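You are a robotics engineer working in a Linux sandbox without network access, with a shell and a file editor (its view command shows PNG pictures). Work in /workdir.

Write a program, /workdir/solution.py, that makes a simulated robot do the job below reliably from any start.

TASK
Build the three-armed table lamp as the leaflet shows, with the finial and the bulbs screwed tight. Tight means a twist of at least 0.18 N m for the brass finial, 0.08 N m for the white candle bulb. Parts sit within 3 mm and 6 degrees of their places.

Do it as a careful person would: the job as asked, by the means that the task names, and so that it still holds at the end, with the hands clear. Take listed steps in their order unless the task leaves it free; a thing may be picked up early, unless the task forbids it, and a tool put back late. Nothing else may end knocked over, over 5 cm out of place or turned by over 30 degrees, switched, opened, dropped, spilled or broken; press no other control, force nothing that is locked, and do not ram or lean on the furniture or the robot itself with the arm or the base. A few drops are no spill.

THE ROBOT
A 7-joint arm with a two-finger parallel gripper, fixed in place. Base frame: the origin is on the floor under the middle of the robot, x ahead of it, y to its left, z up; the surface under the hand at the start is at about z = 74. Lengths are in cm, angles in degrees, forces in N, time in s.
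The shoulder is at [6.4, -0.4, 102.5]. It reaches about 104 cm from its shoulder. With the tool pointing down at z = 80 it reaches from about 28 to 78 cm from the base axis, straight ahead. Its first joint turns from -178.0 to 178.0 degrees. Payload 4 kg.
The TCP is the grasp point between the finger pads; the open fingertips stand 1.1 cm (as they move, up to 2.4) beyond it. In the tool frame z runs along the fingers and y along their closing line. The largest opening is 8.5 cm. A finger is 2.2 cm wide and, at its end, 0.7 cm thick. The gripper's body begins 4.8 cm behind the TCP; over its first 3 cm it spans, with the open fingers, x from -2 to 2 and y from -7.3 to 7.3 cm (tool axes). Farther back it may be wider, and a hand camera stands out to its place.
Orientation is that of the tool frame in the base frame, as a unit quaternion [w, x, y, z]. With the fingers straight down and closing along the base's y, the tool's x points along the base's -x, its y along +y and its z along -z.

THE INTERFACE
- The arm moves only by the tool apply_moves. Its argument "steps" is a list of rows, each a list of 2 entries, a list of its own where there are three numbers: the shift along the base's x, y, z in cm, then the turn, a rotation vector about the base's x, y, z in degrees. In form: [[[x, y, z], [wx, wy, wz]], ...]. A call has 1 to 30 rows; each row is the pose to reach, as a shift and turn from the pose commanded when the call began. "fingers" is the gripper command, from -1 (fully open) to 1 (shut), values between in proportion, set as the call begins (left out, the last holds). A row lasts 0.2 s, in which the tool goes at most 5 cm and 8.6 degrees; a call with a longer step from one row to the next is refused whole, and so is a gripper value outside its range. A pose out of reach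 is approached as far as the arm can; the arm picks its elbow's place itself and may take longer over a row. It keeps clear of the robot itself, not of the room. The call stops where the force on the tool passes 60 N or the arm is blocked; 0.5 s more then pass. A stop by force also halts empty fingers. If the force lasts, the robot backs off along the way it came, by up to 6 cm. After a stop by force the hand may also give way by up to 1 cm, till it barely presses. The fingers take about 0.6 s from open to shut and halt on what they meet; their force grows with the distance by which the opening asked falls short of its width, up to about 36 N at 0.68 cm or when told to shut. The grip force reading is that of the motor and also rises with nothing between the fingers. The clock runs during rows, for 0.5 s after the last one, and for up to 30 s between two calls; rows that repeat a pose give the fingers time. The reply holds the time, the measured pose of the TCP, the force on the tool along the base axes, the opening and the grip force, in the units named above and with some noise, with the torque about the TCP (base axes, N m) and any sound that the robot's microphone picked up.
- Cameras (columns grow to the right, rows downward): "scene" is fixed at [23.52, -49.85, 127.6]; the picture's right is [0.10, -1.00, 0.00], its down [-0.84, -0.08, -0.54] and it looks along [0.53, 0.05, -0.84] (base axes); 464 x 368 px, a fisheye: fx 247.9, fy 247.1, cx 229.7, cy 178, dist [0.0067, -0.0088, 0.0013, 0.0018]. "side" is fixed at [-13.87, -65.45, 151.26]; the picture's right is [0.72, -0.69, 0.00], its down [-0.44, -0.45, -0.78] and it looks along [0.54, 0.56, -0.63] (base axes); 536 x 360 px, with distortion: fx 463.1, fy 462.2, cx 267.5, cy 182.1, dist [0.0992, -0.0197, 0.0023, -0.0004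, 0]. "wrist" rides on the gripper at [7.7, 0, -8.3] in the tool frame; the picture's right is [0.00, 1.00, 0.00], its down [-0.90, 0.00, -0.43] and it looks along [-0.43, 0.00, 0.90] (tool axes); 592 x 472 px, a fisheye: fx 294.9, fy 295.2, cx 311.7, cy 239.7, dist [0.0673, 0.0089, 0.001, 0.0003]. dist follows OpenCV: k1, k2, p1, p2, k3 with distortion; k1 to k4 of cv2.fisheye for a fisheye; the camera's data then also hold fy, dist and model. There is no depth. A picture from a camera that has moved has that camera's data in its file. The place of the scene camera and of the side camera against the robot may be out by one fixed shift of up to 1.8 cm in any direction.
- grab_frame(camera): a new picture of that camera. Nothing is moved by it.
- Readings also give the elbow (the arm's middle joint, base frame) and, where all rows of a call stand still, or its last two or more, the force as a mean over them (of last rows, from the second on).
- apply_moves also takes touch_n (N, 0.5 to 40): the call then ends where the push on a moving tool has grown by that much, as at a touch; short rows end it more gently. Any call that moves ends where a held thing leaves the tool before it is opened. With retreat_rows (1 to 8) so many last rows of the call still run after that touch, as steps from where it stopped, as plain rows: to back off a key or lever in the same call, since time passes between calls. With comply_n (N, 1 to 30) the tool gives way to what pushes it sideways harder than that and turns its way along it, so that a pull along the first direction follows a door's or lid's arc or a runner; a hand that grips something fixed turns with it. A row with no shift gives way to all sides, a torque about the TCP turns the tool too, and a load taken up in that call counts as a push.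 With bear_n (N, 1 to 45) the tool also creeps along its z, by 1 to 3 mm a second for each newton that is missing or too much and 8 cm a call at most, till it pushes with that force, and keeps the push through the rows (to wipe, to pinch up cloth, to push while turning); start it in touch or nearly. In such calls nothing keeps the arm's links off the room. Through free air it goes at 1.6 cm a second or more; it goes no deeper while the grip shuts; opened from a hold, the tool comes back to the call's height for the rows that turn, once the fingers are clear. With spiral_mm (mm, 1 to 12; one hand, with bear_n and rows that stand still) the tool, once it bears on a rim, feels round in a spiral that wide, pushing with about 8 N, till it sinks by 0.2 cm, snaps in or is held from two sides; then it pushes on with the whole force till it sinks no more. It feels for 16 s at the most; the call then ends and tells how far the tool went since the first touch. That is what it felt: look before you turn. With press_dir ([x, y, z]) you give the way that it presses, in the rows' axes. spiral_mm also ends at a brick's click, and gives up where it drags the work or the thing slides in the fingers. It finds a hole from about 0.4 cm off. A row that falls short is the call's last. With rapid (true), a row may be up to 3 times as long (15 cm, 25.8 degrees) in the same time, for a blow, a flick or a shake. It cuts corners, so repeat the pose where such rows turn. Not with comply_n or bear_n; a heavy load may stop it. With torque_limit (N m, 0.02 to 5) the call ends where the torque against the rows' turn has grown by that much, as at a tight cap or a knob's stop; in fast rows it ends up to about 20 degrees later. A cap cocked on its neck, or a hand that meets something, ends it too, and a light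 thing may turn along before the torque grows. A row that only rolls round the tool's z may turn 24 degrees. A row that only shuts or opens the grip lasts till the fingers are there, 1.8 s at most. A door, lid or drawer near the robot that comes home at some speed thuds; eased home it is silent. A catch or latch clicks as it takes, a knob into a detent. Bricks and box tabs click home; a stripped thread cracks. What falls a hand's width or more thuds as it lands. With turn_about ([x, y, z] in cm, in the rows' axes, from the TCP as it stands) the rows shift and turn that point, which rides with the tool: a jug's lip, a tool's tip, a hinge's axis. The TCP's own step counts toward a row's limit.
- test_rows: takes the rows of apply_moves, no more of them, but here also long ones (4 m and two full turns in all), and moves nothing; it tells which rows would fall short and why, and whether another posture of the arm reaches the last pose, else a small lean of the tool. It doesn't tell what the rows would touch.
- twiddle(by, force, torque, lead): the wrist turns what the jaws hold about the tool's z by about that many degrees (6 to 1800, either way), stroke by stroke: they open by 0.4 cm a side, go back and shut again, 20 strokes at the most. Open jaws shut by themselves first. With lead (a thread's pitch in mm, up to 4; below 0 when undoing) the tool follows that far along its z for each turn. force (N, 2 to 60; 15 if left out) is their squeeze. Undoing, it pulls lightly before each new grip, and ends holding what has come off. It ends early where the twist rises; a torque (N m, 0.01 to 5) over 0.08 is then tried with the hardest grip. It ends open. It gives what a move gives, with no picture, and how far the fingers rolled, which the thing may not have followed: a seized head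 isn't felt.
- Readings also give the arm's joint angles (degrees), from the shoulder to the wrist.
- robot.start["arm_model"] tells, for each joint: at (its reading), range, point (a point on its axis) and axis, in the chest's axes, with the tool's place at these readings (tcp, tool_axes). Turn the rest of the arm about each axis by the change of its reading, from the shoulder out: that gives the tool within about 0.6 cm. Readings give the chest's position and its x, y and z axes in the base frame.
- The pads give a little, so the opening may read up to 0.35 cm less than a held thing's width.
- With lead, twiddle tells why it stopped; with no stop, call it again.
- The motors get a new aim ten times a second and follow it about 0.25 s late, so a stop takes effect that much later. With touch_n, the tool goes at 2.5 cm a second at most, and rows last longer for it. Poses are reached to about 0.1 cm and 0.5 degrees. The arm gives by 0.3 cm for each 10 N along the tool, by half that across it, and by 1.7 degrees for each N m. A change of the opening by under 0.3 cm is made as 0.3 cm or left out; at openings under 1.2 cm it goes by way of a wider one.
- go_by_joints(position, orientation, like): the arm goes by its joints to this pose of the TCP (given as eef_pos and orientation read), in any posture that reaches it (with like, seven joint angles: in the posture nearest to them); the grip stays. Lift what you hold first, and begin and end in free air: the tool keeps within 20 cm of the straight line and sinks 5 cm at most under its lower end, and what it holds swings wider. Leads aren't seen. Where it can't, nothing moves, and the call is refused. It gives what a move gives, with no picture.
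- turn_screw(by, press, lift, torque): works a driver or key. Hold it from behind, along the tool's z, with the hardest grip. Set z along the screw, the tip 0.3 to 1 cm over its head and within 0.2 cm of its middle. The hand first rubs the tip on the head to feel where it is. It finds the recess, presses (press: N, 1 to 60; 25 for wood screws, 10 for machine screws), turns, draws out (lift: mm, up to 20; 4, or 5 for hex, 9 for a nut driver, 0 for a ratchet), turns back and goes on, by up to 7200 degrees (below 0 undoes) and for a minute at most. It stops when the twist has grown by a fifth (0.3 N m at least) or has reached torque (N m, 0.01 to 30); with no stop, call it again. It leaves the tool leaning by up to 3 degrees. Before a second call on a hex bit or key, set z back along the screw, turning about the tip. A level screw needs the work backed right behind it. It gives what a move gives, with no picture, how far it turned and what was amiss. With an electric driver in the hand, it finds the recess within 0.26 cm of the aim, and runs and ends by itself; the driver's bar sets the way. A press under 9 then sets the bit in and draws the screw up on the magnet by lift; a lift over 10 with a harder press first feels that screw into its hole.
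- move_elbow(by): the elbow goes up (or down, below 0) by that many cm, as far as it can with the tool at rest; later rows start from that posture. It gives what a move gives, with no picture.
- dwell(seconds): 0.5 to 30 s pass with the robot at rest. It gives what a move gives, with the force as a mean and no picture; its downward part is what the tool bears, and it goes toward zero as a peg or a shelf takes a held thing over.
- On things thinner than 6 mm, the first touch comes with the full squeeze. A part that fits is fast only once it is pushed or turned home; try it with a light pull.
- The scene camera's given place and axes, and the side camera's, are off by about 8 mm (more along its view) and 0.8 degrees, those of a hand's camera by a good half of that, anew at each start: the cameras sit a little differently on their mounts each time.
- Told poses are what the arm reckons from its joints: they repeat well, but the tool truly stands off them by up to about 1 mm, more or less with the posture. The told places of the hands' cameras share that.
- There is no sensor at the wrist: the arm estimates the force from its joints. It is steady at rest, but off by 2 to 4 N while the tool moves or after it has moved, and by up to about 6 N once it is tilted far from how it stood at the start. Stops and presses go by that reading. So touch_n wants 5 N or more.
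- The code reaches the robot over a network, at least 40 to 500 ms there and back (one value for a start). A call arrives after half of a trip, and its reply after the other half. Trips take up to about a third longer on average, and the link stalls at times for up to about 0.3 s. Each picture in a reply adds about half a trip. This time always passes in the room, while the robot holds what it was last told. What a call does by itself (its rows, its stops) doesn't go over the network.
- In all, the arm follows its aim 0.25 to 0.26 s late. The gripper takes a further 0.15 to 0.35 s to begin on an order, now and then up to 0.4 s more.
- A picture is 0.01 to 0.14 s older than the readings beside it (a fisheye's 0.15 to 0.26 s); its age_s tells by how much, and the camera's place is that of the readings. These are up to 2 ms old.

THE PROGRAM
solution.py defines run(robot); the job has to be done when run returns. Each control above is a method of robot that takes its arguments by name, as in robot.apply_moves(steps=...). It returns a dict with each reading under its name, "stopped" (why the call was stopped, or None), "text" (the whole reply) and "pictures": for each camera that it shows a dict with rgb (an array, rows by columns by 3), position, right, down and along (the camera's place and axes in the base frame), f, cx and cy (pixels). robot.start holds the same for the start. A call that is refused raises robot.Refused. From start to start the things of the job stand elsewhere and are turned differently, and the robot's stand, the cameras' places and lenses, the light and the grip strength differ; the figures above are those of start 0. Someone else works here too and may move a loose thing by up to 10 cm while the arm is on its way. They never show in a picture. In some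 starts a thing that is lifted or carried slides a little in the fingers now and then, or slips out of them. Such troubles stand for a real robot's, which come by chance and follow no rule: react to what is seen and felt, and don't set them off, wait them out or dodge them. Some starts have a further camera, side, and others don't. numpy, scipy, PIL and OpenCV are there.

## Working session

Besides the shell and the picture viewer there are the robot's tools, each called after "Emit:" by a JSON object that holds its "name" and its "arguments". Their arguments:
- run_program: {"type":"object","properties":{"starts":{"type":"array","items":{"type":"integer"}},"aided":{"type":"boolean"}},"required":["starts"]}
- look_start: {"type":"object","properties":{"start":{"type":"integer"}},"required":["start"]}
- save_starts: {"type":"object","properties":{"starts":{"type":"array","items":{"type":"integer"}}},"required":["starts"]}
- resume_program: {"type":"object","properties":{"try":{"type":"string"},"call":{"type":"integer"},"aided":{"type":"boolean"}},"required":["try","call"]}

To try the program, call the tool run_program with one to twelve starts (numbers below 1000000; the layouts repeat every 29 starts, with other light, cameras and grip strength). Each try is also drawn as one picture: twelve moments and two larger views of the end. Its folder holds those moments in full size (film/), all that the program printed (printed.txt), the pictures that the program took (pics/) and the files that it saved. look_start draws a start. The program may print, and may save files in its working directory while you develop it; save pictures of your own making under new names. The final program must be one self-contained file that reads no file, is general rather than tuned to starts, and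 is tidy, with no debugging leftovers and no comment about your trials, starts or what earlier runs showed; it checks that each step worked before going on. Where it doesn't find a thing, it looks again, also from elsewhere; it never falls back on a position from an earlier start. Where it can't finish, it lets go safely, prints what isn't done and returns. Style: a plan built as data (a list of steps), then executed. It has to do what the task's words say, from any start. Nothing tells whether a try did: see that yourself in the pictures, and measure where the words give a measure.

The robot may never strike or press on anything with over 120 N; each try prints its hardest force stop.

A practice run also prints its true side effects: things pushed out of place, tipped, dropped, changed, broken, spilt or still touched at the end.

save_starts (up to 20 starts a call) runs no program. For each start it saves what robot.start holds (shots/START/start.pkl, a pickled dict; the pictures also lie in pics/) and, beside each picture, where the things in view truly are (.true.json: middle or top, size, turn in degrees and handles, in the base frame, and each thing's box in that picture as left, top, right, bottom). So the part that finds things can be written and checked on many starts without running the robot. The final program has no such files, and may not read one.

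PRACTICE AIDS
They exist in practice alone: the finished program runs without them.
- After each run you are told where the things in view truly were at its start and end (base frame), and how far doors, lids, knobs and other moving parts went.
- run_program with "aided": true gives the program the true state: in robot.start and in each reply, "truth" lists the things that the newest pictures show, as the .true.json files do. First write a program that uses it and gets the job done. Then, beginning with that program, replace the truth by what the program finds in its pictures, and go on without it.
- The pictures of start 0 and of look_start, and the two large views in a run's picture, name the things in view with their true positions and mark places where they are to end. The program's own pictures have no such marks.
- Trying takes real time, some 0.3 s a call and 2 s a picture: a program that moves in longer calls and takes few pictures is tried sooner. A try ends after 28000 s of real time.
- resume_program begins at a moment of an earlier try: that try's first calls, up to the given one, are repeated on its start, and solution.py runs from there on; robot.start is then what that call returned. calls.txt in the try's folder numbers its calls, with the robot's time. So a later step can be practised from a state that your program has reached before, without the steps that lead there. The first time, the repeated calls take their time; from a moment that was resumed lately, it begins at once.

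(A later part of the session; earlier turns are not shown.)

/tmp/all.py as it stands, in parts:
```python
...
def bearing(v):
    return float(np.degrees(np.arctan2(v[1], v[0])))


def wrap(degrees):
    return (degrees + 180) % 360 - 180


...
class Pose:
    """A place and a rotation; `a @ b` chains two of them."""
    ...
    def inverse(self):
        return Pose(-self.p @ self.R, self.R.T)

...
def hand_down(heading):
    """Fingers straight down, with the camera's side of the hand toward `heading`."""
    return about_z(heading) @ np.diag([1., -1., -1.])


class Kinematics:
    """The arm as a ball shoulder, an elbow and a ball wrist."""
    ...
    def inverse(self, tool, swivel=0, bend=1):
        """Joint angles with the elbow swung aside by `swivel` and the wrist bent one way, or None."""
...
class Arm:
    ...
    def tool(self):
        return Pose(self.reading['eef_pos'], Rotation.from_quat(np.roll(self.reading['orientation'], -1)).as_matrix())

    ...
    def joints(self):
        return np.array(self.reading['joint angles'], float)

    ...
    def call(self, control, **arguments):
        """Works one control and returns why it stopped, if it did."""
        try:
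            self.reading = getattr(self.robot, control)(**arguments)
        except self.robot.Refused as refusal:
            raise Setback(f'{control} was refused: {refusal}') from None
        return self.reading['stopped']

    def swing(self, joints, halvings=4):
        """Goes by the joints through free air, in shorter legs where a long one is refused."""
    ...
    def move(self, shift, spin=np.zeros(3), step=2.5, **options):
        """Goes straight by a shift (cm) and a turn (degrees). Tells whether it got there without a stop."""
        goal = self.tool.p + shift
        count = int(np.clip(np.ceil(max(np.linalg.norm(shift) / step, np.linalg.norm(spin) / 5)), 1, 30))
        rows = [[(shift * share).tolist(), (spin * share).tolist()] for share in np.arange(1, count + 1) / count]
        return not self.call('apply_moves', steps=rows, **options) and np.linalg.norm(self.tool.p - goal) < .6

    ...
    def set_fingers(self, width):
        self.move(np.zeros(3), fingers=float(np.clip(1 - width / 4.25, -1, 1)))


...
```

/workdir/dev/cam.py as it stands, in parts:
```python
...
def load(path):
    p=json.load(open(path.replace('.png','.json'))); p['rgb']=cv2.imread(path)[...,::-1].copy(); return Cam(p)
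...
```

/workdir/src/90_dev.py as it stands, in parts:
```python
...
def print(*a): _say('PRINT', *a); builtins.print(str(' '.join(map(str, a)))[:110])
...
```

Emit:
{"name": "resume_program", "arguments": {"try": "015_start0", "call": 584}}

```text
start 0: the program ran to its end; ended at 1381 s after 140 calls; force stops 0; side effects: wr lamp finial is still touched; picture: runs/016_start0/film.png
truly, at the start (base frame, cm): cream lamp base middle [54.3, -5.0, 81.1], turned -90.0 degrees; blue china baluster middle [68.7, -28.0, 77.2], turned -107.0 degrees; brass collar middle [34.1, -11.0, 74.6], turned -135.0 degrees; brass shade cup middle [35.2, 14.5, 74.7], turned 2.0 degrees; cream candle sleeve middle [64.3, -44.2, 75.9], turned -107.0 degrees; pink tulip shade middle [72.3, 29.0, 78.9], turned -150.0 degrees; brass shade cup middle [41.1, 28.7, 74.7], turned -171.0 degrees; cream candle sleeve middle [48.1, -19.2, 75.9], turned -178.0 degrees; pink tulip shade middle [31.7, 1.5, 78.9], turned -153.0 degrees; brass shade cup middle [52.9, 30.8, 74.7], turned 21.0 degrees; cream candle sleeve middle [33.3, -19.7, 75.9], turned 150.0 degrees; pink tulip shade middle [46.0, 12.4, 78.9], turned 32.0 degrees; brass finial middle [33.7, -28.4, 75.4], turned -122.0 degrees; white candle bulb middle [41.5, -37.0, 75.6], turned 26.0 degrees; white candle bulb middle [41.8, -6.8, 75.6], turned -140.0 degrees; white candle bulb middle [50.9, -52.5, 75.6], turned -94.0 degrees
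truly, at the end (base frame, cm): cream lamp base middle [54.4, -5.0, 81.1], turned -90.0 degrees; blue china baluster middle [53.0, -5.0, 82.7], turned 1.0 degrees; brass collar middle [53.1, -5.0, 86.5], turned 165.0 degrees; brass shade cup middle [49.1, -11.7, 80.7], turned -13.0 degrees; cream candle sleeve middle [49.1, -11.8, 82.5], turned -91.0 degrees; pink tulip shade middle [65.0, 25.3, 76.9], turned 105.0 degrees; brass shade cup middle [49.1, 1.8, 80.7], turned 129.0 degrees; cream candle sleeve middle [49.1, 1.8, 82.4], turned -134.0 degrees; pink tulip shade middle [31.7, 1.5, 78.9], turned -153.0 degrees; brass shade cup middle [60.8, -5.0, 80.7], turned 33.0 degrees; cream candle sleeve middle [60.9, -5.0, 82.4], turned -179.0 degrees; pink tulip shade middle [46.0, 12.4, 78.9], turned 32.0 degrees; brass finial middle [53.1, -5.0, 89.3], turned -76.0 degrees; white candle bulb middle [41.5, -37.0, 75.6], turned 26.0 degrees; white candle bulb middle [41.8, -6.8, 75.6], turned -140.0 degrees; white candle bulb middle [60.9, -5.0, 87.1], turned 101.0 degrees
time_s: 1237.5
eef_pos: [60.83, -5.04, 88.56]
orientation: [0.003, 0.981, 0.194, -0.002]
contact_force: [-0.6, 0.5, 0.7]
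mean force: [-0.6, 0.53, 0.67]
ft_torque: [-0.04, -0.13, 0.07]
width: 4.81
grasp_force: 0.0
joint angles: [-7.2, 40.9, -3.8, 77.4, 3.2, 62.0, 25.2]
elbow: [33.19, -4.0, 134.3]
chest position: [0.01, -0.0, 102.49]
chest axes: [[1.0, 0.0, 0.0], [0.0, 1.0, 0.0], [0.0, 0.0, 1.0]]
fingers rolled: 32.0
strokes: 2
stopped: the twist at the wrist rose to the torque asked for
bulb gripped 3.29 [-0.05, -0.17, 0.07]
bulb tighten [0.17, 0.19, 0.2, 0.21, 0.2, 0.21, 0.21]
bulb undo [0.09, -0.03, -0.05, -0.06, -0.06, -0.06, -0.06, -0.06, -0.04, -0.05, -0.04, -0.05, -0.05, -0.06, -0.05, -0.05, 0.0, 0.01, 0.11, 0.14, 0.11, 0.17, 0.15, 0.09, 0.13, 0.14]
finial gripped 2.71 [-0.17, 0.03, 0.24]
finial tighten [0.41, 0.46, 0.53, 0.48, 0.5, 0.53, 0.52]
finial undo [0.34, 0.12, 0.09, 0.08, 0.05, 0.12, 0.14, 0.06, 0.14, 0.12, 0.16, 0.21, 0.17, 0.16, 0.19, 0.16, 0.23, 0.19, 0.25, 0.25, 0.29, 0.23, 0.28, 0.28, 0.29, 0.26]
```

```bash
cd /workdir && cat > solution.py <<'E'
import numpy as np
def tz(robot, n=4): return np.mean([robot.dwell(seconds=.5)['ft_torque'][2] for _ in range(n)])
def probe(robot, name):
    robot.apply_moves(steps=[[[0,0,0],[0,0,0]]], fingers=1)
    robot.apply_moves(steps=[[[0,0,0],[0,0,-1.2]]]); a = tz(robot)
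    robot.apply_moves(steps=[[[0,0,0],[0,0,2]]]); b = tz(robot)
    print(name, 'tight', round((a - b) / 2, 3), round(a, 3), round(b, 3))
def ramp(robot, name, values, lead):
    for t in values:
        r = robot.twiddle(by=1800, force=20, torque=t, lead=lead)
        print(name, t, r['stopped'], r['fingers rolled'], r['strokes'], r.get('sound'), [(x['name'][-6:], x['yaw']) for x in robot.grab_frame(camera='scene')['truth'] if 'base' in x['name'] or name in x['name'] and x['centre'][2] > 80])
        probe(robot, name)
def run(robot):
    ramp(robot, 'bulb', (.115, .14, .18, .25), 2.6)
    r = robot.apply_moves(steps=[[[0,0,0],[0,0,0]]], fingers=-.1)
    r = robot.apply_moves(steps=[[[0,0,k],[0,0,0]] for k in range(1, 9)])
    d = np.array([53.0, -4.99, 0]) - r['eef_pos']; d[2] = 0
    r = robot.apply_moves(steps=[[(d*k/5).tolist(),[0,0,0]] for k in range(1, 6)])
    h = 90.95 - r['eef_pos'][2]
    r = robot.apply_moves(steps=[[[0,0,h*k/8],[0,0,0]] for k in range(1, 9)], touch_n=8)
    probe(robot, 'finial')
    ramp(robot, 'finial', (.24, .3, .3, .36, .45, .6), 1.2)
E
```

```text
(no output)
```

Emit:
{"name": "resume_program", "arguments": {"try": "015_start0", "call": 584, "aided": true}}

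```text
start 0: the program ran to its end; ended at 1439 s after 145 calls; force stops 0; side effects: none; picture: runs/017_start0/film.png
truly, at the start (base frame, cm): cream lamp base middle [54.3, -5.0, 81.1], turned -90.0 degrees; blue china baluster middle [68.7, -28.0, 77.2], turned -107.0 degrees; brass collar middle [34.1, -11.0, 74.6], turned -135.0 degrees; brass shade cup middle [35.2, 14.5, 74.7], turned 2.0 degrees; cream candle sleeve middle [64.3, -44.2, 75.9], turned -107.0 degrees; pink tulip shade middle [72.3, 29.0, 78.9], turned -150.0 degrees; brass shade cup middle [41.1, 28.7, 74.7], turned -171.0 degrees; cream candle sleeve middle [48.1, -19.2, 75.9], turned -178.0 degrees; pink tulip shade middle [31.7, 1.5, 78.9], turned -153.0 degrees; brass shade cup middle [52.9, 30.8, 74.7], turned 21.0 degrees; cream candle sleeve middle [33.3, -19.7, 75.9], turned 150.0 degrees; pink tulip shade middle [46.0, 12.4, 78.9], turned 32.0 degrees; brass finial middle [33.7, -28.4, 75.4], turned -122.0 degrees; white candle bulb middle [41.5, -37.0, 75.6], turned 26.0 degrees; white candle bulb middle [41.8, -6.8, 75.6], turned -140.0 degrees; white candle bulb middle [50.9, -52.5, 75.6], turned -94.0 degrees
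truly, at the end (base frame, cm): cream lamp base middle [54.2, -4.0, 81.1], turned -105.0 degrees; blue china baluster middle [52.9, -3.7, 82.7], turned -14.0 degrees; brass collar middle [53.0, -3.7, 86.5], turned 150.0 degrees; brass shade cup middle [47.4, -9.1, 80.7], turned -27.0 degrees; cream candle sleeve middle [47.4, -9.3, 82.4], turned -107.0 degrees; pink tulip shade middle [65.0, 25.3, 76.9], turned 105.0 degrees; brass shade cup middle [50.9, 3.8, 80.7], turned 115.0 degrees; cream candle sleeve middle [50.9, 3.8, 82.4], turned -146.0 degrees; pink tulip shade middle [31.7, 1.5, 78.9], turned -153.0 degrees; brass shade cup middle [60.4, -5.7, 80.7], turned 18.0 degrees; cream candle sleeve middle [60.5, -5.7, 82.4], turned 167.0 degrees; pink tulip shade middle [46.0, 12.4, 78.9], turned 32.0 degrees; brass finial middle [52.9, -3.7, 89.2], turned -123.0 degrees; white candle bulb middle [41.5, -37.0, 75.6], turned 26.0 degrees; white candle bulb middle [41.8, -6.8, 75.6], turned -140.0 degrees; white candle bulb middle [60.5, -5.7, 87.1], turned 50.0 degrees
bulb 0.115 the twist at the wrist rose to the torque asked for 1.0 2 None [('p base', -90.0), ('e bulb', 66.0)]
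bulb tight 0.137 0.225 -0.05
bulb 0.14 the twist at the wrist rose to the torque asked for 2.0 2 None [('p base', -92.0), ('e bulb', 63.0)]
bulb tight 0.039 0.162 0.085
bulb 0.18 the twist at the wrist rose to the torque asked for 1.0 2 None [('p base', -98.0), ('e bulb', 56.0)]
bulb tight 0.064 0.18 0.053
bulb 0.25 the twist at the wrist rose to the torque asked for 2.0 2 None [('p base', -105.0), ('e bulb', 49.0)]
bulb tight 0.051 0.262 0.16
finial tight 0.008 0.105 0.09
finial 0.24 the jaws are shut, and hold nothing 0.0 0 None [('p base', -105.0), ('finial', -123.0)]
finial tight -0.014 0.065 0.092
finial 0.3 the jaws are shut, and hold nothing 0.0 0 None [('p base', -105.0), ('finial', -123.0)]
finial tight 0.011 0.128 0.105
finial 0.3 the jaws are shut, and hold nothing 0.0 0 None [('p base', -105.0), ('finial', -123.0)]
finial tight 0.001 0.098 0.095
finial 0.36 the jaws are shut, and hold nothing 0.0 0 None [('p base', -105.0), ('finial', -123.0)]
finial tight 0.019 0.1 0.062
finial 0.45 the jaws are shut, and hold nothing 0.0 0 None [('p base', -105.0), ('finial', -123.0)]
finial tight -0.009 0.053 0.07
finial 0.6 the jaws are shut, and hold nothing 0.0 0 None [('p base', -105.0), ('finial', -123.0)]
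finial tight -0.013 0.11 0.135
```

```bash
cd /workdir && cat > solution.py <<'E'
import numpy as np
Z=[0,0,0]
def tz(robot, n=2): return np.mean([robot.dwell(seconds=.5)['ft_torque'][2] for _ in range(n)])
def truth(robot, name):
    T = robot.grab_frame(camera='wrist')['truth']
    b = [x for x in T if 'base' in x['name']][0]; p = [x for x in T if name in x['name'] and x['centre'][2] > 80][0]
    return b, p
def goto(robot, name, z):
    robot.apply_moves(steps=[[Z,Z]], fingers=-.15)
    r = robot.apply_moves(steps=[[[0,0,2*k],Z] for k in range(1, 5)])
    b, p = truth(robot, name)
    d = np.array(p['centre']) - r['eef_pos']; d[2] = 0
    r = robot.apply_moves(steps=[[(d*k/5).tolist(),Z] for k in range(1, 6)])
    h = z - r['eef_pos'][2]
    robot.apply_moves(steps=[[[0,0,h*k/8],Z] for k in range(1, 9)], touch_n=8)
def probe(robot, name):
    robot.apply_moves(steps=[[Z,Z]], fingers=1)
    f0 = robot.dwell(seconds=.5)['contact_force']
    robot.apply_moves(steps=[[[0,0,-.4],Z]]); f1 = robot.dwell(seconds=.5)['contact_force']
    out = []
    for a in (1,1,1,2,3,4,6,8,10,10):
        robot.apply_moves(steps=[[Z,[0,0,a]]]); out.append(tz(robot))
    robot.apply_moves(steps=[[Z,[0,0,-2]]]); zero = (tz(robot) + out[-1]) / 2
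    b, p = truth(robot, name)
    print('   undo', np.round(zero - np.array(out), 2).tolist(), f0, f1, b['yaw'], p['yaw'])
def run(robot):
    for name, z, lead, values in (('finial', 90.95, 1.2, (.24, .3, .36)), ('bulb', 88.45, 2.6, (.115, .14))):
        goto(robot, name, z); b, p = truth(robot, name); print(name, 'as built', b['yaw'], p['yaw']); probe(robot, name)
        for t in values:
            goto(robot, name, z)
            r = robot.twiddle(by=1800, force=20, torque=t, lead=lead); b, p = truth(robot, name)
            print(name, t, r['stopped'][-25:], r['fingers rolled'], r['strokes'], r.get('sound'), b['yaw'], p['yaw'], p['centre'])
            probe(robot, name)
E
```

```text
(no output)
```

Emit:
{"name": "resume_program", "arguments": {"try": "015_start0", "call": 584, "aided": true}}

```text
start 0: the program ran to its end; ended at 1633 s after 313 calls; force stops 0; side effects: wr lamp collar is still touched; wr lamp finial is still touched; picture: runs/018_start0/film.png
truly, at the start (base frame, cm): cream lamp base middle [54.3, -5.0, 81.1], turned -90.0 degrees; blue china baluster middle [68.7, -28.0, 77.2], turned -107.0 degrees; brass collar middle [34.1, -11.0, 74.6], turned -135.0 degrees; brass shade cup middle [35.2, 14.5, 74.7], turned 2.0 degrees; cream candle sleeve middle [64.3, -44.2, 75.9], turned -107.0 degrees; pink tulip shade middle [72.3, 29.0, 78.9], turned -150.0 degrees; brass shade cup middle [41.1, 28.7, 74.7], turned -171.0 degrees; cream candle sleeve middle [48.1, -19.2, 75.9], turned -178.0 degrees; pink tulip shade middle [31.7, 1.5, 78.9], turned -153.0 degrees; brass shade cup middle [52.9, 30.8, 74.7], turned 21.0 degrees; cream candle sleeve middle [33.3, -19.7, 75.9], turned 150.0 degrees; pink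 tulip shade middle [46.0, 12.4, 78.9], turned 32.0 degrees; brass finial middle [33.7, -28.4, 75.4], turned -122.0 degrees; white candle bulb middle [41.5, -37.0, 75.6], turned 26.0 degrees; white candle bulb middle [41.8, -6.8, 75.6], turned -140.0 degrees; white candle bulb middle [50.9, -52.5, 75.6], turned -94.0 degrees
truly, at the end (base frame, cm): cream lamp base middle [53.9, -5.1, 81.2], turned -93.0 degrees; blue china baluster middle [52.6, -5.0, 82.8], turned -1.0 degrees; brass collar middle [52.6, -5.0, 86.6], turned 159.0 degrees; brass shade cup middle [48.4, -11.6, 80.8], turned -15.0 degrees; cream candle sleeve middle [48.4, -11.6, 82.5], turned -93.0 degrees; pink tulip shade middle [65.0, 25.3, 76.9], turned 105.0 degrees; brass shade cup middle [49.0, 1.9, 80.7], turned 127.0 degrees; cream candle sleeve middle [49.0, 1.9, 82.4], turned -137.0 degrees; pink tulip shade middle [31.7, 1.5, 78.9], turned -153.0 degrees; brass shade cup middle [60.4, -5.4, 80.8], turned 31.0 degrees; cream candle sleeve middle [60.4, -5.3, 82.6], turned 180.0 degrees; pink tulip shade middle [46.0, 12.4, 78.9], turned 32.0 degrees; brass finial middle [52.6, -5.0, 89.3], turned -97.0 degrees; white candle bulb middle [41.5, -37.0, 75.6], turned 26.0 degrees; white candle bulb middle [41.8, -6.8, 75.6], turned -140.0 degrees; white candle bulb middle [60.4, -5.3, 87.2], turned 66.0 degrees
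finial as built -90.0 -108.0
   undo [0.12, 0.12, 0.09, 0.13, 0.2, 0.13, 0.06, 0.11, 0.04, 0.06] [0.0, 0.2, 2.1] [-2.1, 0.2, 9.2] -90.0 -68.0
finial 0.24 e to the torque asked for 41.0 2 None -90.0 -116.0 [53.1, -5.0, 89.2]
   undo [0.38, 0.35, 0.31, 0.27, 0.22, 0.08, 0.15, 0.13, 0.03, 0.01] [-1.7, 0.9, 2.7] [-2.9, 0.5, 10.3] -90.0 -68.0
finial 0.3 e to the torque asked for 41.0 2 None -90.0 -118.0 [53.1, -5.0, 89.2]
   undo [0.25, 0.26, 0.31, 0.28, 0.29, 0.26, 0.2, 0.18, 0.13, 0.02] [1.4, 1.7, 0.6] [-1.9, 0.9, 9.4] -90.0 -76.0
finial 0.36 e to the torque asked for 31.0 2 None -90.0 -115.0 [53.1, -5.0, 89.2]
   undo [0.11, 0.13, 0.25, 0.05, 0.16, 0.22, 0.08, 0.08, 0.06, 0.02] [-0.9, -0.9, 0.8] [-2.8, 0.0, 8.9] -90.0 -87.0
bulb as built -90.0 68.0
   undo [-0.01, -0.03, -0.01, -0.04, -0.07, -0.07, -0.08, -0.05, -0.03, 0.0] [-0.8, -1.2, 1.1] [-1.9, -1.2, 8.5] -92.0 66.0
bulb 0.115 e to the torque asked for 2.0 2 None -92.0 66.0 [60.6, -5.4, 87.1]
   undo [0.2, 0.4, 0.47, 0.46, 0.31, 0.36, 0.19, 0.18, 0.26, 0.13] [0.5, -0.6, 0.0] [-0.6, -0.8, 6.9] -92.0 66.0
bulb 0.14 e to the torque asked for 1.0 2 None -92.0 66.0 [60.6, -5.4, 87.1]
   undo [0.33, 0.35, 0.28, 0.08, 0.16, 0.14, 0.14, 0.02, 0.03, 0.01] [0.0, 0.8, 0.6] [-1.0, 0.8, 8.0] -93.0 66.0
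```

```bash
cd /workdir && ls runs/018_start0/pics | tail -8; python3 - <<'E'
import glob,json,cv2,numpy as np
F=sorted(glob.glob('/workdir/runs/018_start0/pics/*wrist.png'))
for f in F[-22:]:
    try: print(f[-14:],json.load(open(f[:-4]+'.json'))['position'],end=' ')
    except Exception as e: print(f,e); break
cv2.imwrite('/workdir/v/s.png',np.hstack([cv2.imread(f) for f in (F[-9],F[-7],F[-1])]))
E
```

```text
910_wrist.json
910_wrist.png
913_wrist.json
913_wrist.png
918_wrist.json
918_wrist.png
956_wrist.json
956_wrist.png
/641_wrist.png [67.94, -2.03, 104.83] /644_wrist.png [60.28, -1.93, 99.13] /683_wrist.png [56.12, 2.22, 99.18] /686_wrist.png [56.09, 2.09, 106.85] /690_wrist.png [54.28, 2.61, 99.2] /728_wrist.png [48.62, 1.32, 99.18] /732_wrist.png [48.53, 1.36, 106.85] /736_wrist.png [47.38, 0.25, 99.23] /774_wrist.png [45.29, -5.24, 99.17] /777_wrist.png [45.34, -5.11, 106.89] /782_wrist.png [45.48, -6.44, 99.2] /820_wrist.png [48.01, -10.79, 99.12] /823_wrist.png [47.8, -10.68, 105.78] /826_wrist.png [48.07, -10.53, 96.68] /865_wrist.png [47.83, -10.7, 96.64] /868_wrist.png [47.64, -10.31, 104.24] /872_wrist.png [47.27, -9.85, 96.78] /910_wrist.png [48.0, -10.57, 96.75] /913_wrist.png [47.77, -10.42, 104.34] /918_wrist.png [47.9, -10.44, 96.7] /956_wrist.png [47.76, -10.45, 96.73] 
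```

View /workdir/v/s.png

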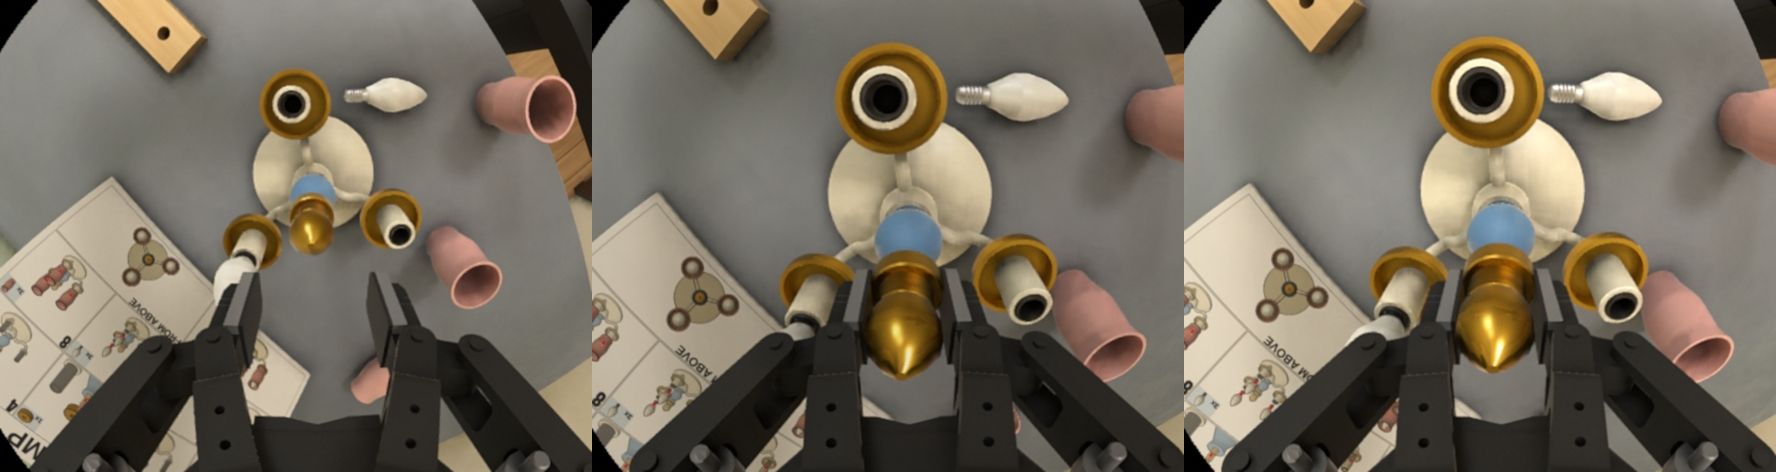

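```bash
cd /workdir && python3 - <<'E'
import pickle
st=pickle.load(open('shots/0/start.pkl','rb'))
open('dev/exp_head.py','w').write('''
_START = %r
_f = open('out.txt', 'w')
def say(*a): print(*a, file=_f, flush=True)
np.set_printoptions(suppress=True, precision=2, linewidth=220)
def make_arm(robot):
    arm = Arm.__new__(Arm); arm.robot, arm.reading, arm.kinematics = robot, robot.start, Kinematics(_START); return arm
def truth(robot, name):
    T = robot.grab_frame(camera='wrist')['truth']
    return [x for x in T if 'base' in x['name']][0], [x for x in T if name in x['name'] and x['centre'][2] > 80][0]
def tz(arm, n=2):
    out = []
    for _ in range(n): arm.call('dwell', seconds=.5); out.append(arm.reading['ft_torque'][2])
    return round(float(np.mean(out)), 3)
def state(arm, name, tag=''):
    snd = arm.reading.get('sound'); t = tz(arm); b, p = truth(arm.robot, name)
    say(tag, 'tz', t, 'F', arm.reading['contact_force'], arm.tool.p, round(bearing(arm.tool.R[:, 0]), 1), arm.joints[[2, 6]], 'base', b['centre'], b['yaw'], 'rel', wrap(p['yaw'] - b['yaw']), snd or '')
def over(arm, xy, z, j7, width):
    arm.set_fingers(arm.width + 1.1 if arm.reading['grasp_force'] > 5 else arm.width); arm.move(EZ * (99 - arm.tool.p[2])); arm.set_fingers(width)
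    Q = [arm.kinematics.inverse(Pose((*xy, 99), hand_down(h))) for h in range(0, 360, 5)]
    arm.swing(min([q for q in Q if q is not None], key=lambda q: abs(q[6] - j7)))
    arm.move(np.array([*xy, z]) - arm.tool.p, step=.5, touch_n=8)
''' % {k:st[k] for k in ('arm_model','chest position')})
E
cat > /tmp/e.py <<'E'
def run(robot):
    arm = make_arm(robot); xy = (53.04, -4.98)
    over(arm, xy, 90.95, 60, 3.9); state(arm, 'finial', 'open')
    arm.set_fingers(0); state(arm, 'finial', 'shut')
    for a in [4] * 9 + [-4] * 20:
        arm.move(np.zeros(3), EZ * a); state(arm, 'finial', a)
    arm.move(-EZ * .9); state(arm, 'finial', 'pressed')
    for a in [-6] * 12:
        arm.move(np.zeros(3), EZ * a); state(arm, 'finial', a)
E
cat src/[1-5]*.py dev/exp_head.py /tmp/e.py > solution.py; python3 -m py_compile solution.py
```

```text
(no output)
```

Emit:
{"name": "resume_program", "arguments": {"try": "015_start0", "call": 584, "aided": true}}

```text
start 0: the program ran to its end; ended at 1393 s after 180 calls; force stops 0; side effects: wr lamp finial is still touched; picture: runs/019_start0/film.png
truly, at the start (base frame, cm): cream lamp base middle [54.3, -5.0, 81.1], turned -90.0 degrees; blue china baluster middle [68.7, -28.0, 77.2], turned -107.0 degrees; brass collar middle [34.1, -11.0, 74.6], turned -135.0 degrees; brass shade cup middle [35.2, 14.5, 74.7], turned 2.0 degrees; cream candle sleeve middle [64.3, -44.2, 75.9], turned -107.0 degrees; pink tulip shade middle [72.3, 29.0, 78.9], turned -150.0 degrees; brass shade cup middle [41.1, 28.7, 74.7], turned -171.0 degrees; cream candle sleeve middle [48.1, -19.2, 75.9], turned -178.0 degrees; pink tulip shade middle [31.7, 1.5, 78.9], turned -153.0 degrees; brass shade cup middle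 [52.9, 30.8, 74.7], turned 21.0 degrees; cream candle sleeve middle [33.3, -19.7, 75.9], turned 150.0 degrees; pink tulip shade middle [46.0, 12.4, 78.9], turned 32.0 degrees; brass finial middle [33.7, -28.4, 75.4], turned -122.0 degrees; white candle bulb middle [41.5, -37.0, 75.6], turned 26.0 degrees; white candle bulb middle [41.8, -6.8, 75.6], turned -140.0 degrees; white candle bulb middle [50.9, -52.5, 75.6], turned -94.0 degrees
truly, at the end (base frame, cm): cream lamp base middle [54.4, -5.0, 81.1], turned -91.0 degrees; blue china baluster middle [53.0, -5.0, 82.7], turned 0.0 degrees; brass collar middle [53.1, -5.0, 86.5], turned 163.0 degrees; brass shade cup middle [49.0, -11.7, 80.7], turned -14.0 degrees; cream candle sleeve middle [49.0, -11.7, 82.4], turned -92.0 degrees; pink tulip shade middle [65.0, 25.3, 76.9], turned 105.0 degrees; brass shade cup middle [49.2, 1.8, 80.7], turned 128.0 degrees; cream candle sleeve middle [49.2, 1.8, 82.4], turned -135.0 degrees; pink tulip shade middle [31.7, 1.5, 78.9], turned -153.0 degrees; brass shade cup middle [60.8, -5.2, 80.7], turned 32.0 degrees; cream candle sleeve middle [60.9, -5.1, 82.4], turned -180.0 degrees; pink tulip shade middle [46.0, 12.4, 78.9], turned 32.0 degrees; brass finial middle [53.1, -5.0, 89.2], turned -123.0 degrees; white candle bulb middle [41.5, -37.0, 75.6], turned 26.0 degrees; white candle bulb middle [41.8, -6.8, 75.6], turned -140.0 degrees; white candle bulb middle [60.9, -5.1, 87.1], turned 67.0 degrees
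```

```bash
cd /workdir && cat runs/019_start0/out.txt | sed 's/  */ /g'
```

```text
open tz 0.22 F [-0.5, -1.1, 1.7] [53.06 -5.01 90.92] 54.8 [-0.7 60.6] base [54.4, -5.0, 81.1] -90.0 rel -18.0 
shut tz 0.2 F [-1.6, -0.6, 2.7] [53.05 -5.01 90.92] 54.8 [-0.7 60.6] base [54.4, -5.0, 81.1] -90.0 rel -18.0 
4 tz 0.14 F [-0.5, -0.9, 1.8] [53.05 -5.01 90.92] 58.9 [-1.8 64.2] base [54.4, -5.0, 81.1] -90.0 rel -14.0 
4 tz 0.135 F [0.4, -0.8, 0.7] [53.05 -5.01 90.92] 63.1 [-3. 67.8] base [54.4, -5.0, 81.1] -90.0 rel -10.0 
4 tz 0.12 F [0.0, 0.1, 0.9] [53.05 -5.01 90.92] 67.0 [-4. 71.2] base [54.4, -5.0, 81.1] -90.0 rel -6.0 
4 tz 0.23 F [-1.5, -0.5, 0.5] [53.05 -5.01 90.92] 70.8 [-5. 74.5] base [54.4, -5.0, 81.1] -90.0 rel -2.0 
4 tz 0.225 F [-0.4, -1.1, 2.2] [53.05 -5.01 90.92] 74.8 [-6.1 77.9] base [54.4, -5.0, 81.1] -90.0 rel 2.0 
4 tz 0.185 F [-0.9, -0.5, 2.5] [53.05 -5.01 90.92] 79.0 [-7.2 81.5] base [54.4, -5.0, 81.1] -90.0 rel 6.0 
4 tz 0.235 F [0.2, 0.7, 2.3] [53.05 -5.01 90.93] 83.0 [-8.3 85. ] base [54.4, -5.0, 81.1] -90.0 rel 10.0 
4 tz 0.24 F [-0.2, 0.1, 1.8] [53.05 -5.01 90.93] 86.8 [-9.3 88.3] base [54.4, -5.0, 81.1] -90.0 rel 14.0 
4 tz 0.295 F [-0.2, -0.2, 0.9] [53.06 -5.01 90.93] 90.8 [-10.3 91.7] base [54.4, -5.0, 81.1] -90.0 rel 18.0 
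-4 tz 0.28 F [0.9, 0.1, 0.2] [53.05 -5.01 90.93] 87.1 [-9.4 88.5] base [54.4, -5.0, 81.1] -90.0 rel 14.0 
-4 tz 0.265 F [-1.1, 0.0, 1.4] [53.05 -5.01 90.93] 83.1 [-8.4 85. ] base [54.4, -5.0, 81.1] -90.0 rel 10.0 
-4 tz 0.29 F [-0.6, 0.3, 2.1] [53.05 -5.01 90.92] 79.1 [-7.5 81.6] base [54.4, -5.0, 81.1] -90.0 rel 6.0 
-4 tz 0.17 F [-0.3, 0.3, 1.5] [53.05 -5.01 90.92] 75.0 [-6.4 78. ] base [54.4, -5.0, 81.1] -90.0 rel 2.0 
-4 tz 0.195 F [-0.5, -0.4, 2.4] [53.05 -5.01 90.92] 71.2 [-5.5 74.7] base [54.4, -5.0, 81.1] -90.0 rel 0.0 
-4 tz 0.205 F [-0.2, -0.8, 1.9] [53.05 -5.01 90.92] 67.0 [-4.5 71. ] base [54.4, -5.0, 81.1] -90.0 rel -4.0 
-4 tz 0.25 F [-1.2, -0.8, 1.8] [53.05 -5.01 90.92] 63.1 [-3.5 67.6] base [54.4, -5.0, 81.1] -90.0 rel -8.0 
-4 tz 0.19 F [-1.1, -0.5, 1.0] [53.05 -5.01 90.92] 59.0 [-2.5 64. ] base [54.4, -5.0, 81.1] -90.0 rel -12.0 
-4 tz 0.275 F [-1.4, 0.3, 0.5] [53.05 -5.01 90.91] 55.2 [-1.6 60.7] base [54.4, -5.0, 81.1] -90.0 rel -16.0 
-4 tz 0.405 F [-1.3, 1.3, 1.6] [53.05 -5.01 90.91] 51.3 [-0.6 57.3] base [54.4, -5.0, 81.1] -90.0 rel -20.0 
-4 tz 0.395 F [0.2, 0.8, 1.8] [53.04 -5.01 90.91] 47.5 [ 0.3 54. ] base [54.4, -5.0, 81.1] -90.0 rel -24.0 
-4 tz 0.5 F [-1.9, 0.2, 2.0] [53.04 -5.01 90.91] 43.4 [ 1.3 50.4] base [54.4, -5.0, 81.1] -90.0 rel -28.0 
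-4 tz 0.485 F [0.5, 0.3, 1.2] [53.06 -4.99 90.91] 39.6 [ 2.2 47.2] base [54.4, -5.0, 81.1] -91.0 rel -29.0 
-4 tz 0.315 F [-0.5, 0.0, 1.5] [53.03 -5.02 90.91] 35.5 [ 3.2 43.7] base [54.4, -5.0, 81.1] -91.0 rel -29.0 
-4 tz 0.32 F [0.4, 0.9, 1.3] [53.06 -5. 90.9 ] 31.3 [ 4.2 40. ] base [54.4, -5.0, 81.1] -91.0 rel -29.0 
-4 tz 0.29 F [-1.5, 0.0, 2.0] [53.04 -5.01 90.9 ] 27.4 [ 5.1 36.7] base [54.4, -5.0, 81.1] -91.0 rel -29.0 
-4 tz 0.23 F [1.2, 0.1, 0.7] [53.06 -5. 90.9 ] 23.0 [ 6.2 32.9] base [54.4, -5.0, 81.1] -91.0 rel -30.0 
-4 tz 0.14 F [-0.1, 0.8, 0.7] [53.05 -5.01 90.89] 18.9 [ 7.3 29.2] base [54.4, -5.0, 81.1] -91.0 rel -30.0 
-4 tz 0.345 F [-0.9, 0.4, 1.6] [53.06 -5. 90.9 ] 15.1 [ 8.2 25.8] base [54.4, -5.0, 81.1] -91.0 rel -30.0 
-4 tz 0.425 F [1.0, 0.0, 0.6] [53.07 -5. 90.9 ] 11.7 [ 9. 22.9] base [54.4, -5.0, 81.1] -91.0 rel -30.0 
pressed tz 0.41 F [-3.1, 1.0, 16.5] [53.07 -5. 90.89] 11.5 [ 9. 22.8] base [54.4, -5.0, 81.1] -91.0 rel -30.0 
-6 tz 0.555 F [-1.2, 1.3, 14.1] [53.1 -5. 90.81] 5.5 [10.6 17.3] base [54.4, -5.0, 81.1] -91.0 rel -30.0 
-6 tz 0.45 F [-1.4, -0.4, 14.9] [53.14 -5. 90.74] -0.6 [12.2 12. ] base [54.4, -5.0, 81.1] -91.0 rel -30.0 
-6 tz 0.29 F [-2.1, 0.6, 14.4] [53.17 -5.03 90.66] -6.8 [13.7 6.7] base [54.4, -5.0, 81.1] -91.0 rel -31.0 
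-6 tz 0.315 F [-1.8, -0.1, 12.0] [53.2 -5.02 90.62] -13.0 [15.3 1.3] base [54.4, -5.0, 81.1] -91.0 rel -31.0 
-6 tz 0.575 F [-0.4, 0.8, 10.4] [53.19 -5.03 90.58] -18.5 [18.2 -2.7] base [54.4, -5.0, 81.1] -91.0 rel -31.0 
-6 tz 0.635 F [-1.0, 0.2, 9.0] [53.18 -5.06 90.52] -24.5 [19.7 -7.9] base [54.4, -5.0, 81.1] -91.0 rel -31.0 
-6 tz 0.43 F [-1.1, 0.0, 9.5] [53.15 -5.06 90.48] -30.3 [ 21.2 -12.8] base [54.4, -5.0, 81.1] -91.0 rel -31.0 
-6 tz 0.41 F [-0.6, -0.2, 9.0] [53.15 -5.07 90.43] -36.7 [ 22.6 -18.2] base [54.4, -5.0, 81.1] -91.0 rel -32.0 
-6 tz 0.3 F [-1.6, -0.9, 7.9] [53.14 -5.07 90.4 ] -42.9 [ 24.3 -23.7] base [54.4, -5.0, 81.1] -91.0 rel -32.0 
-6 tz 0.375 F [-0.5, -1.2, 6.2] [53.11 -5.06 90.35] -48.7 [ 25.6 -28.4] base [54.4, -5.0, 81.1] -91.0 rel -32.0 
-6 tz 0.615 F [0.5, -0.7, 6.5] [53.09 -5.04 90.33] -54.3 [ 27.1 -33.3] base [54.4, -5.0, 81.1] -91.0 rel -32.0 
-6 tz 0.41 F [-0.9, 0.9, 8.4] [53.06 -5.02 90.31] -60.4 [ 28.6 -38.6] base [54.4, -5.0, 81.1] -91.0 rel -32.0 
```

```bash
cd /workdir && cat > /tmp/e.py <<'E'
def roll(arm, a, rate=.4):
    n = int(np.clip(np.ceil(abs(a) / rate), 1, 30))
    arm.call('apply_moves', steps=[[[0, 0, 0], [0, 0, a * (k + 1) / n]] for k in range(n)])
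    if arm.reading.get('sound') or arm.reading['stopped']: say('  !!', arm.reading.get('sound'), arm.reading['stopped'])
    return arm.reading['ft_torque'][2]
def run(robot):
    arm = make_arm(robot)
    for name, xy, z, w, n in (('finial', (53.04, -4.98), 90.95, 3.9, 11), ('bulb', (60.84, -5.04), 88.45, 4.5, 20)):
        over(arm, xy, z, 60, w); arm.set_fingers(0); state(arm, name, 'shut')
        roll(arm, 28)
        for i in range(n):
            a = roll(arm, -6); b = roll(arm, 1.5, .3); B, p = truth(robot, name)
            say(name, round((a - b) / 2, 3), a, b, 'rel', wrap(p['yaw'] - B['yaw']), B['yaw'], B['centre'], arm.reading['contact_force'], arm.width, arm.reading['grasp_force'])
E
cat src/[1-5]*.py dev/exp_head.py /tmp/e.py > solution.py; python3 -m py_compile solution.py
python3 - <<'E'
import glob,re
for f in sorted(glob.glob('/workdir/runs/01[45]_start*/out.txt')):
    row=[]
    for blk in open(f).read().split('STEP '):
        r=[float(x) for x in re.findall(r"rolled': (\S+),",blk)]
        if r: row.append((int(sum(r)),int(r[-1])))
    print(f.split('/')[-2],row)
E
```

```text
014_start1 [(2153, 373), (1061, 31), (1062, 32), (1061, 31)]
014_start12 [(2174, 244), (1062, 42), (1062, 42), (1062, 32)]
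014_start17 [(2158, 398), (1062, 32), (1062, 32)]
014_start2 [(2163, 373), (1073, 43), (1052, 22), (1062, 32)]
014_start20 [(2155, 225), (1062, 32), (1062, 42), (1062, 42)]
014_start3 [(2143, 193), (1061, 31), (1062, 32), (1062, 32)]
014_start4 [(2143, 373), (1062, 32), (1052, 22), (1062, 32)]
014_start5 [(2173, 373), (1061, 31), (1052, 22), (1057, 27)]
014_start7 [(2149, 399), (1062, 32), (1062, 32), (1051, 71)]
014_start9 [(2179, 399), (1061, 31), (1061, 31), (1071, 41)]
015_start0 [(2163, 193), (1062, 32), (1052, 22), (1052, 22)]
015_start10 []
015_start11 [(2170, 410), (1061, 31), (1062, 32), (1062, 32)]
015_start14 [(2163, 373), (1073, 43), (1059, 29), (1073, 43)]
015_start6 [(2143, 373), (1061, 31), (1062, 32), (1062, 32)]
015_start8 [(2159, 219), (1062, 32), (1062, 32), (1062, 32)]
```

Emit:
{"name": "resume_program", "arguments": {"try": "015_start0", "call": 584, "aided": true}}

```text
start 0: the program ran to its end; ended at 1448 s after 113 calls; force stops 0; side effects: wr lamp bulb is still touched; picture: runs/020_start0/film.png
truly, at the start (base frame, cm): cream lamp base middle [54.3, -5.0, 81.1], turned -90.0 degrees; blue china baluster middle [68.7, -28.0, 77.2], turned -107.0 degrees; brass collar middle [34.1, -11.0, 74.6], turned -135.0 degrees; brass shade cup middle [35.2, 14.5, 74.7], turned 2.0 degrees; cream candle sleeve middle [64.3, -44.2, 75.9], turned -107.0 degrees; pink tulip shade middle [72.3, 29.0, 78.9], turned -150.0 degrees; brass shade cup middle [41.1, 28.7, 74.7], turned -171.0 degrees; cream candle sleeve middle [48.1, -19.2, 75.9], turned -178.0 degrees; pink tulip shade middle [31.7, 1.5, 78.9], turned -153.0 degrees; brass shade cup middle [52.9, 30.8, 74.7], turned 21.0 degrees; cream candle sleeve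 middle [33.3, -19.7, 75.9], turned 150.0 degrees; pink tulip shade middle [46.0, 12.4, 78.9], turned 32.0 degrees; brass finial middle [33.7, -28.4, 75.4], turned -122.0 degrees; white candle bulb middle [41.5, -37.0, 75.6], turned 26.0 degrees; white candle bulb middle [41.8, -6.8, 75.6], turned -140.0 degrees; white candle bulb middle [50.9, -52.5, 75.6], turned -94.0 degrees
truly, at the end (base frame, cm): cream lamp base middle [53.3, -4.0, 81.3], turned -106.0 degrees; blue china baluster middle [52.1, -3.5, 83.0], turned -16.0 degrees; brass collar middle [52.3, -3.5, 86.7], turned 148.0 degrees; brass shade cup middle [46.4, -9.0, 81.3], turned -29.0 degrees; cream candle sleeve middle [46.4, -9.0, 83.0], turned -107.0 degrees; pink tulip shade middle [65.0, 25.3, 76.9], turned 105.0 degrees; brass shade cup middle [50.2, 4.0, 80.9], turned 113.0 degrees; cream candle sleeve middle [50.2, 4.0, 82.6], turned -151.0 degrees; pink tulip shade middle [31.7, 1.5, 78.9], turned -153.0 degrees; brass shade cup middle [59.5, -5.8, 80.7], turned 17.0 degrees; cream candle sleeve middle [59.6, -5.7, 82.5], turned 165.0 degrees; pink tulip shade middle [46.0, 12.4, 78.9], turned 32.0 degrees; brass finial middle [52.4, -3.4, 89.5], turned -136.0 degrees; white candle bulb middle [41.5, -37.0, 75.6], turned 26.0 degrees; white candle bulb middle [41.8, -6.8, 75.6], turned -140.0 degrees; white candle bulb middle [59.8, -5.7, 87.1], turned 47.0 degrees
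```

```bash
cd /workdir && cat runs/020_start0/out.txt | sed 's/  */ /g'
```

```text
shut tz 0.265 F [-1.5, -0.4, 2.5] [53.05 -5.01 90.93] 54.8 [-0.7 60.6] base [54.4, -5.0, 81.1] -90.0 rel -18.0 
finial 0.03 0.19 0.13 rel 6.0 -90.0 [54.4, -5.0, 81.1] [-0.6, 0.2, 0.3] 2.71 35.6
finial 0.02 0.26 0.22 rel 1.0 -90.0 [54.4, -5.0, 81.1] [-0.2, -0.2, 0.6] 2.71 35.9
finial 0.04 0.26 0.18 rel -4.0 -90.0 [54.4, -5.0, 81.1] [-0.4, 0.2, 0.4] 2.71 35.7
finial 0.105 0.35 0.14 rel -8.0 -90.0 [54.4, -5.0, 81.1] [-0.1, 0.5, 0.8] 2.71 35.7
finial 0.13 0.32 0.06 rel -13.0 -90.0 [54.4, -5.0, 81.1] [-0.6, 0.6, 1.2] 2.71 36.0
finial 0.19 0.36 -0.02 rel -17.0 -90.0 [54.4, -5.0, 81.1] [-1.7, 1.3, 1.9] 2.71 35.5
finial 0.27 0.42 -0.12 rel -22.0 -90.0 [54.4, -5.0, 81.1] [-0.9, 0.2, 1.7] 2.71 36.1
finial 0.355 0.6 -0.11 rel -26.0 -90.0 [54.4, -5.0, 81.1] [-0.5, -0.5, 2.0] 2.71 35.6
finial 0.35 0.66 -0.04 rel -29.0 -90.0 [54.4, -5.0, 81.1] [-1.1, 0.6, 2.0] 2.71 36.3
finial 0.28 0.61 0.05 rel -30.0 -90.0 [54.4, -5.0, 81.1] [-1.3, 0.6, 1.7] 2.76 35.9
finial 0.325 0.53 -0.12 rel -29.0 -91.0 [54.4, -5.0, 81.1] [-0.5, 1.1, 1.2] 2.76 35.6
shut tz 0.05 F [0.5, 0.6, 0.4] [60.85 -5.07 88.49] 54.7 [-1.5 59.2] base [54.4, -5.0, 81.1] -91.0 rel 159.0 
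bulb 0.025 0.23 0.18 rel -177.0 -90.0 [54.4, -5.0, 81.1] [0.3, -1.0, 1.1] 3.29 35.5
bulb 0.025 0.15 0.1 rel 179.0 -90.0 [54.4, -5.0, 81.1] [0.9, 0.1, 1.0] 3.29 34.9
bulb 0.03 0.12 0.06 rel 175.0 -90.0 [54.4, -5.0, 81.1] [1.6, -0.7, 1.2] 3.29 35.2
bulb 0.07 0.15 0.01 rel 170.0 -90.0 [54.4, -5.0, 81.1] [0.2, -1.1, 0.8] 3.29 34.9
bulb 0.105 0.21 0.0 rel 166.0 -90.0 [54.4, -5.0, 81.1] [-0.2, -0.8, 0.3] 3.29 35.6
bulb 0.11 0.2 -0.02 rel 162.0 -90.0 [54.4, -5.0, 81.1] [-0.1, -0.5, 0.3] 3.29 35.6
bulb 0.125 0.3 0.05 rel 158.0 -90.0 [54.4, -5.0, 81.1] [0.2, -1.1, 1.0] 3.29 34.5
bulb 0.155 0.37 0.06 rel 153.0 -90.0 [54.4, -5.0, 81.1] [-0.4, -3.3, 0.9] 3.29 35.1
bulb 0.355 0.92 0.21 rel 153.0 -91.0 [54.3, -5.0, 81.1] [-0.1, -2.4, 0.8] 3.29 34.8
bulb 0.295 0.94 0.35 rel 153.0 -92.0 [54.2, -5.1, 81.1] [1.7, -3.5, 0.7] 3.31 35.5
bulb 0.235 0.96 0.49 rel 153.0 -93.0 [54.1, -5.1, 81.1] [1.5, -4.6, 1.1] 3.31 35.9
bulb 0.125 0.86 0.61 rel 153.0 -93.0 [54.1, -5.1, 81.1] [3.3, -5.6, 0.7] 3.31 36.4
bulb 0.16 0.76 0.44 rel 153.0 -93.0 [54.1, -5.0, 81.1] [2.5, -4.6, 0.1] 3.31 35.1
bulb 0.12 0.76 0.52 rel 153.0 -93.0 [54.1, -5.0, 81.1] [4.1, -4.8, 1.0] 3.29 34.9
bulb 0.115 0.56 0.33 rel 153.0 -94.0 [54.0, -5.0, 81.1] [4.8, -4.8, 1.0] 3.29 34.9
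bulb 0.12 0.75 0.51 rel 153.0 -94.0 [53.9, -5.0, 81.1] [5.1, -5.5, 1.5] 3.29 35.4
bulb 0.025 0.74 0.69 rel 153.0 -97.0 [53.6, -4.9, 81.1] [-1.7, -8.6, 1.9] 3.29 34.3
bulb 0.045 0.85 0.76 rel 153.0 -101.0 [53.4, -4.6, 81.2] [-5.9, -9.3, 3.4] 3.29 34.5
bulb 0.035 0.82 0.75 rel 153.0 -104.0 [53.3, -4.3, 81.3] [-5.7, -8.8, 2.9] 3.29 35.2
bulb 0.035 0.73 0.66 rel 153.0 -106.0 [53.3, -4.0, 81.3] [-5.8, -8.4, 3.7] 3.31 35.7
```

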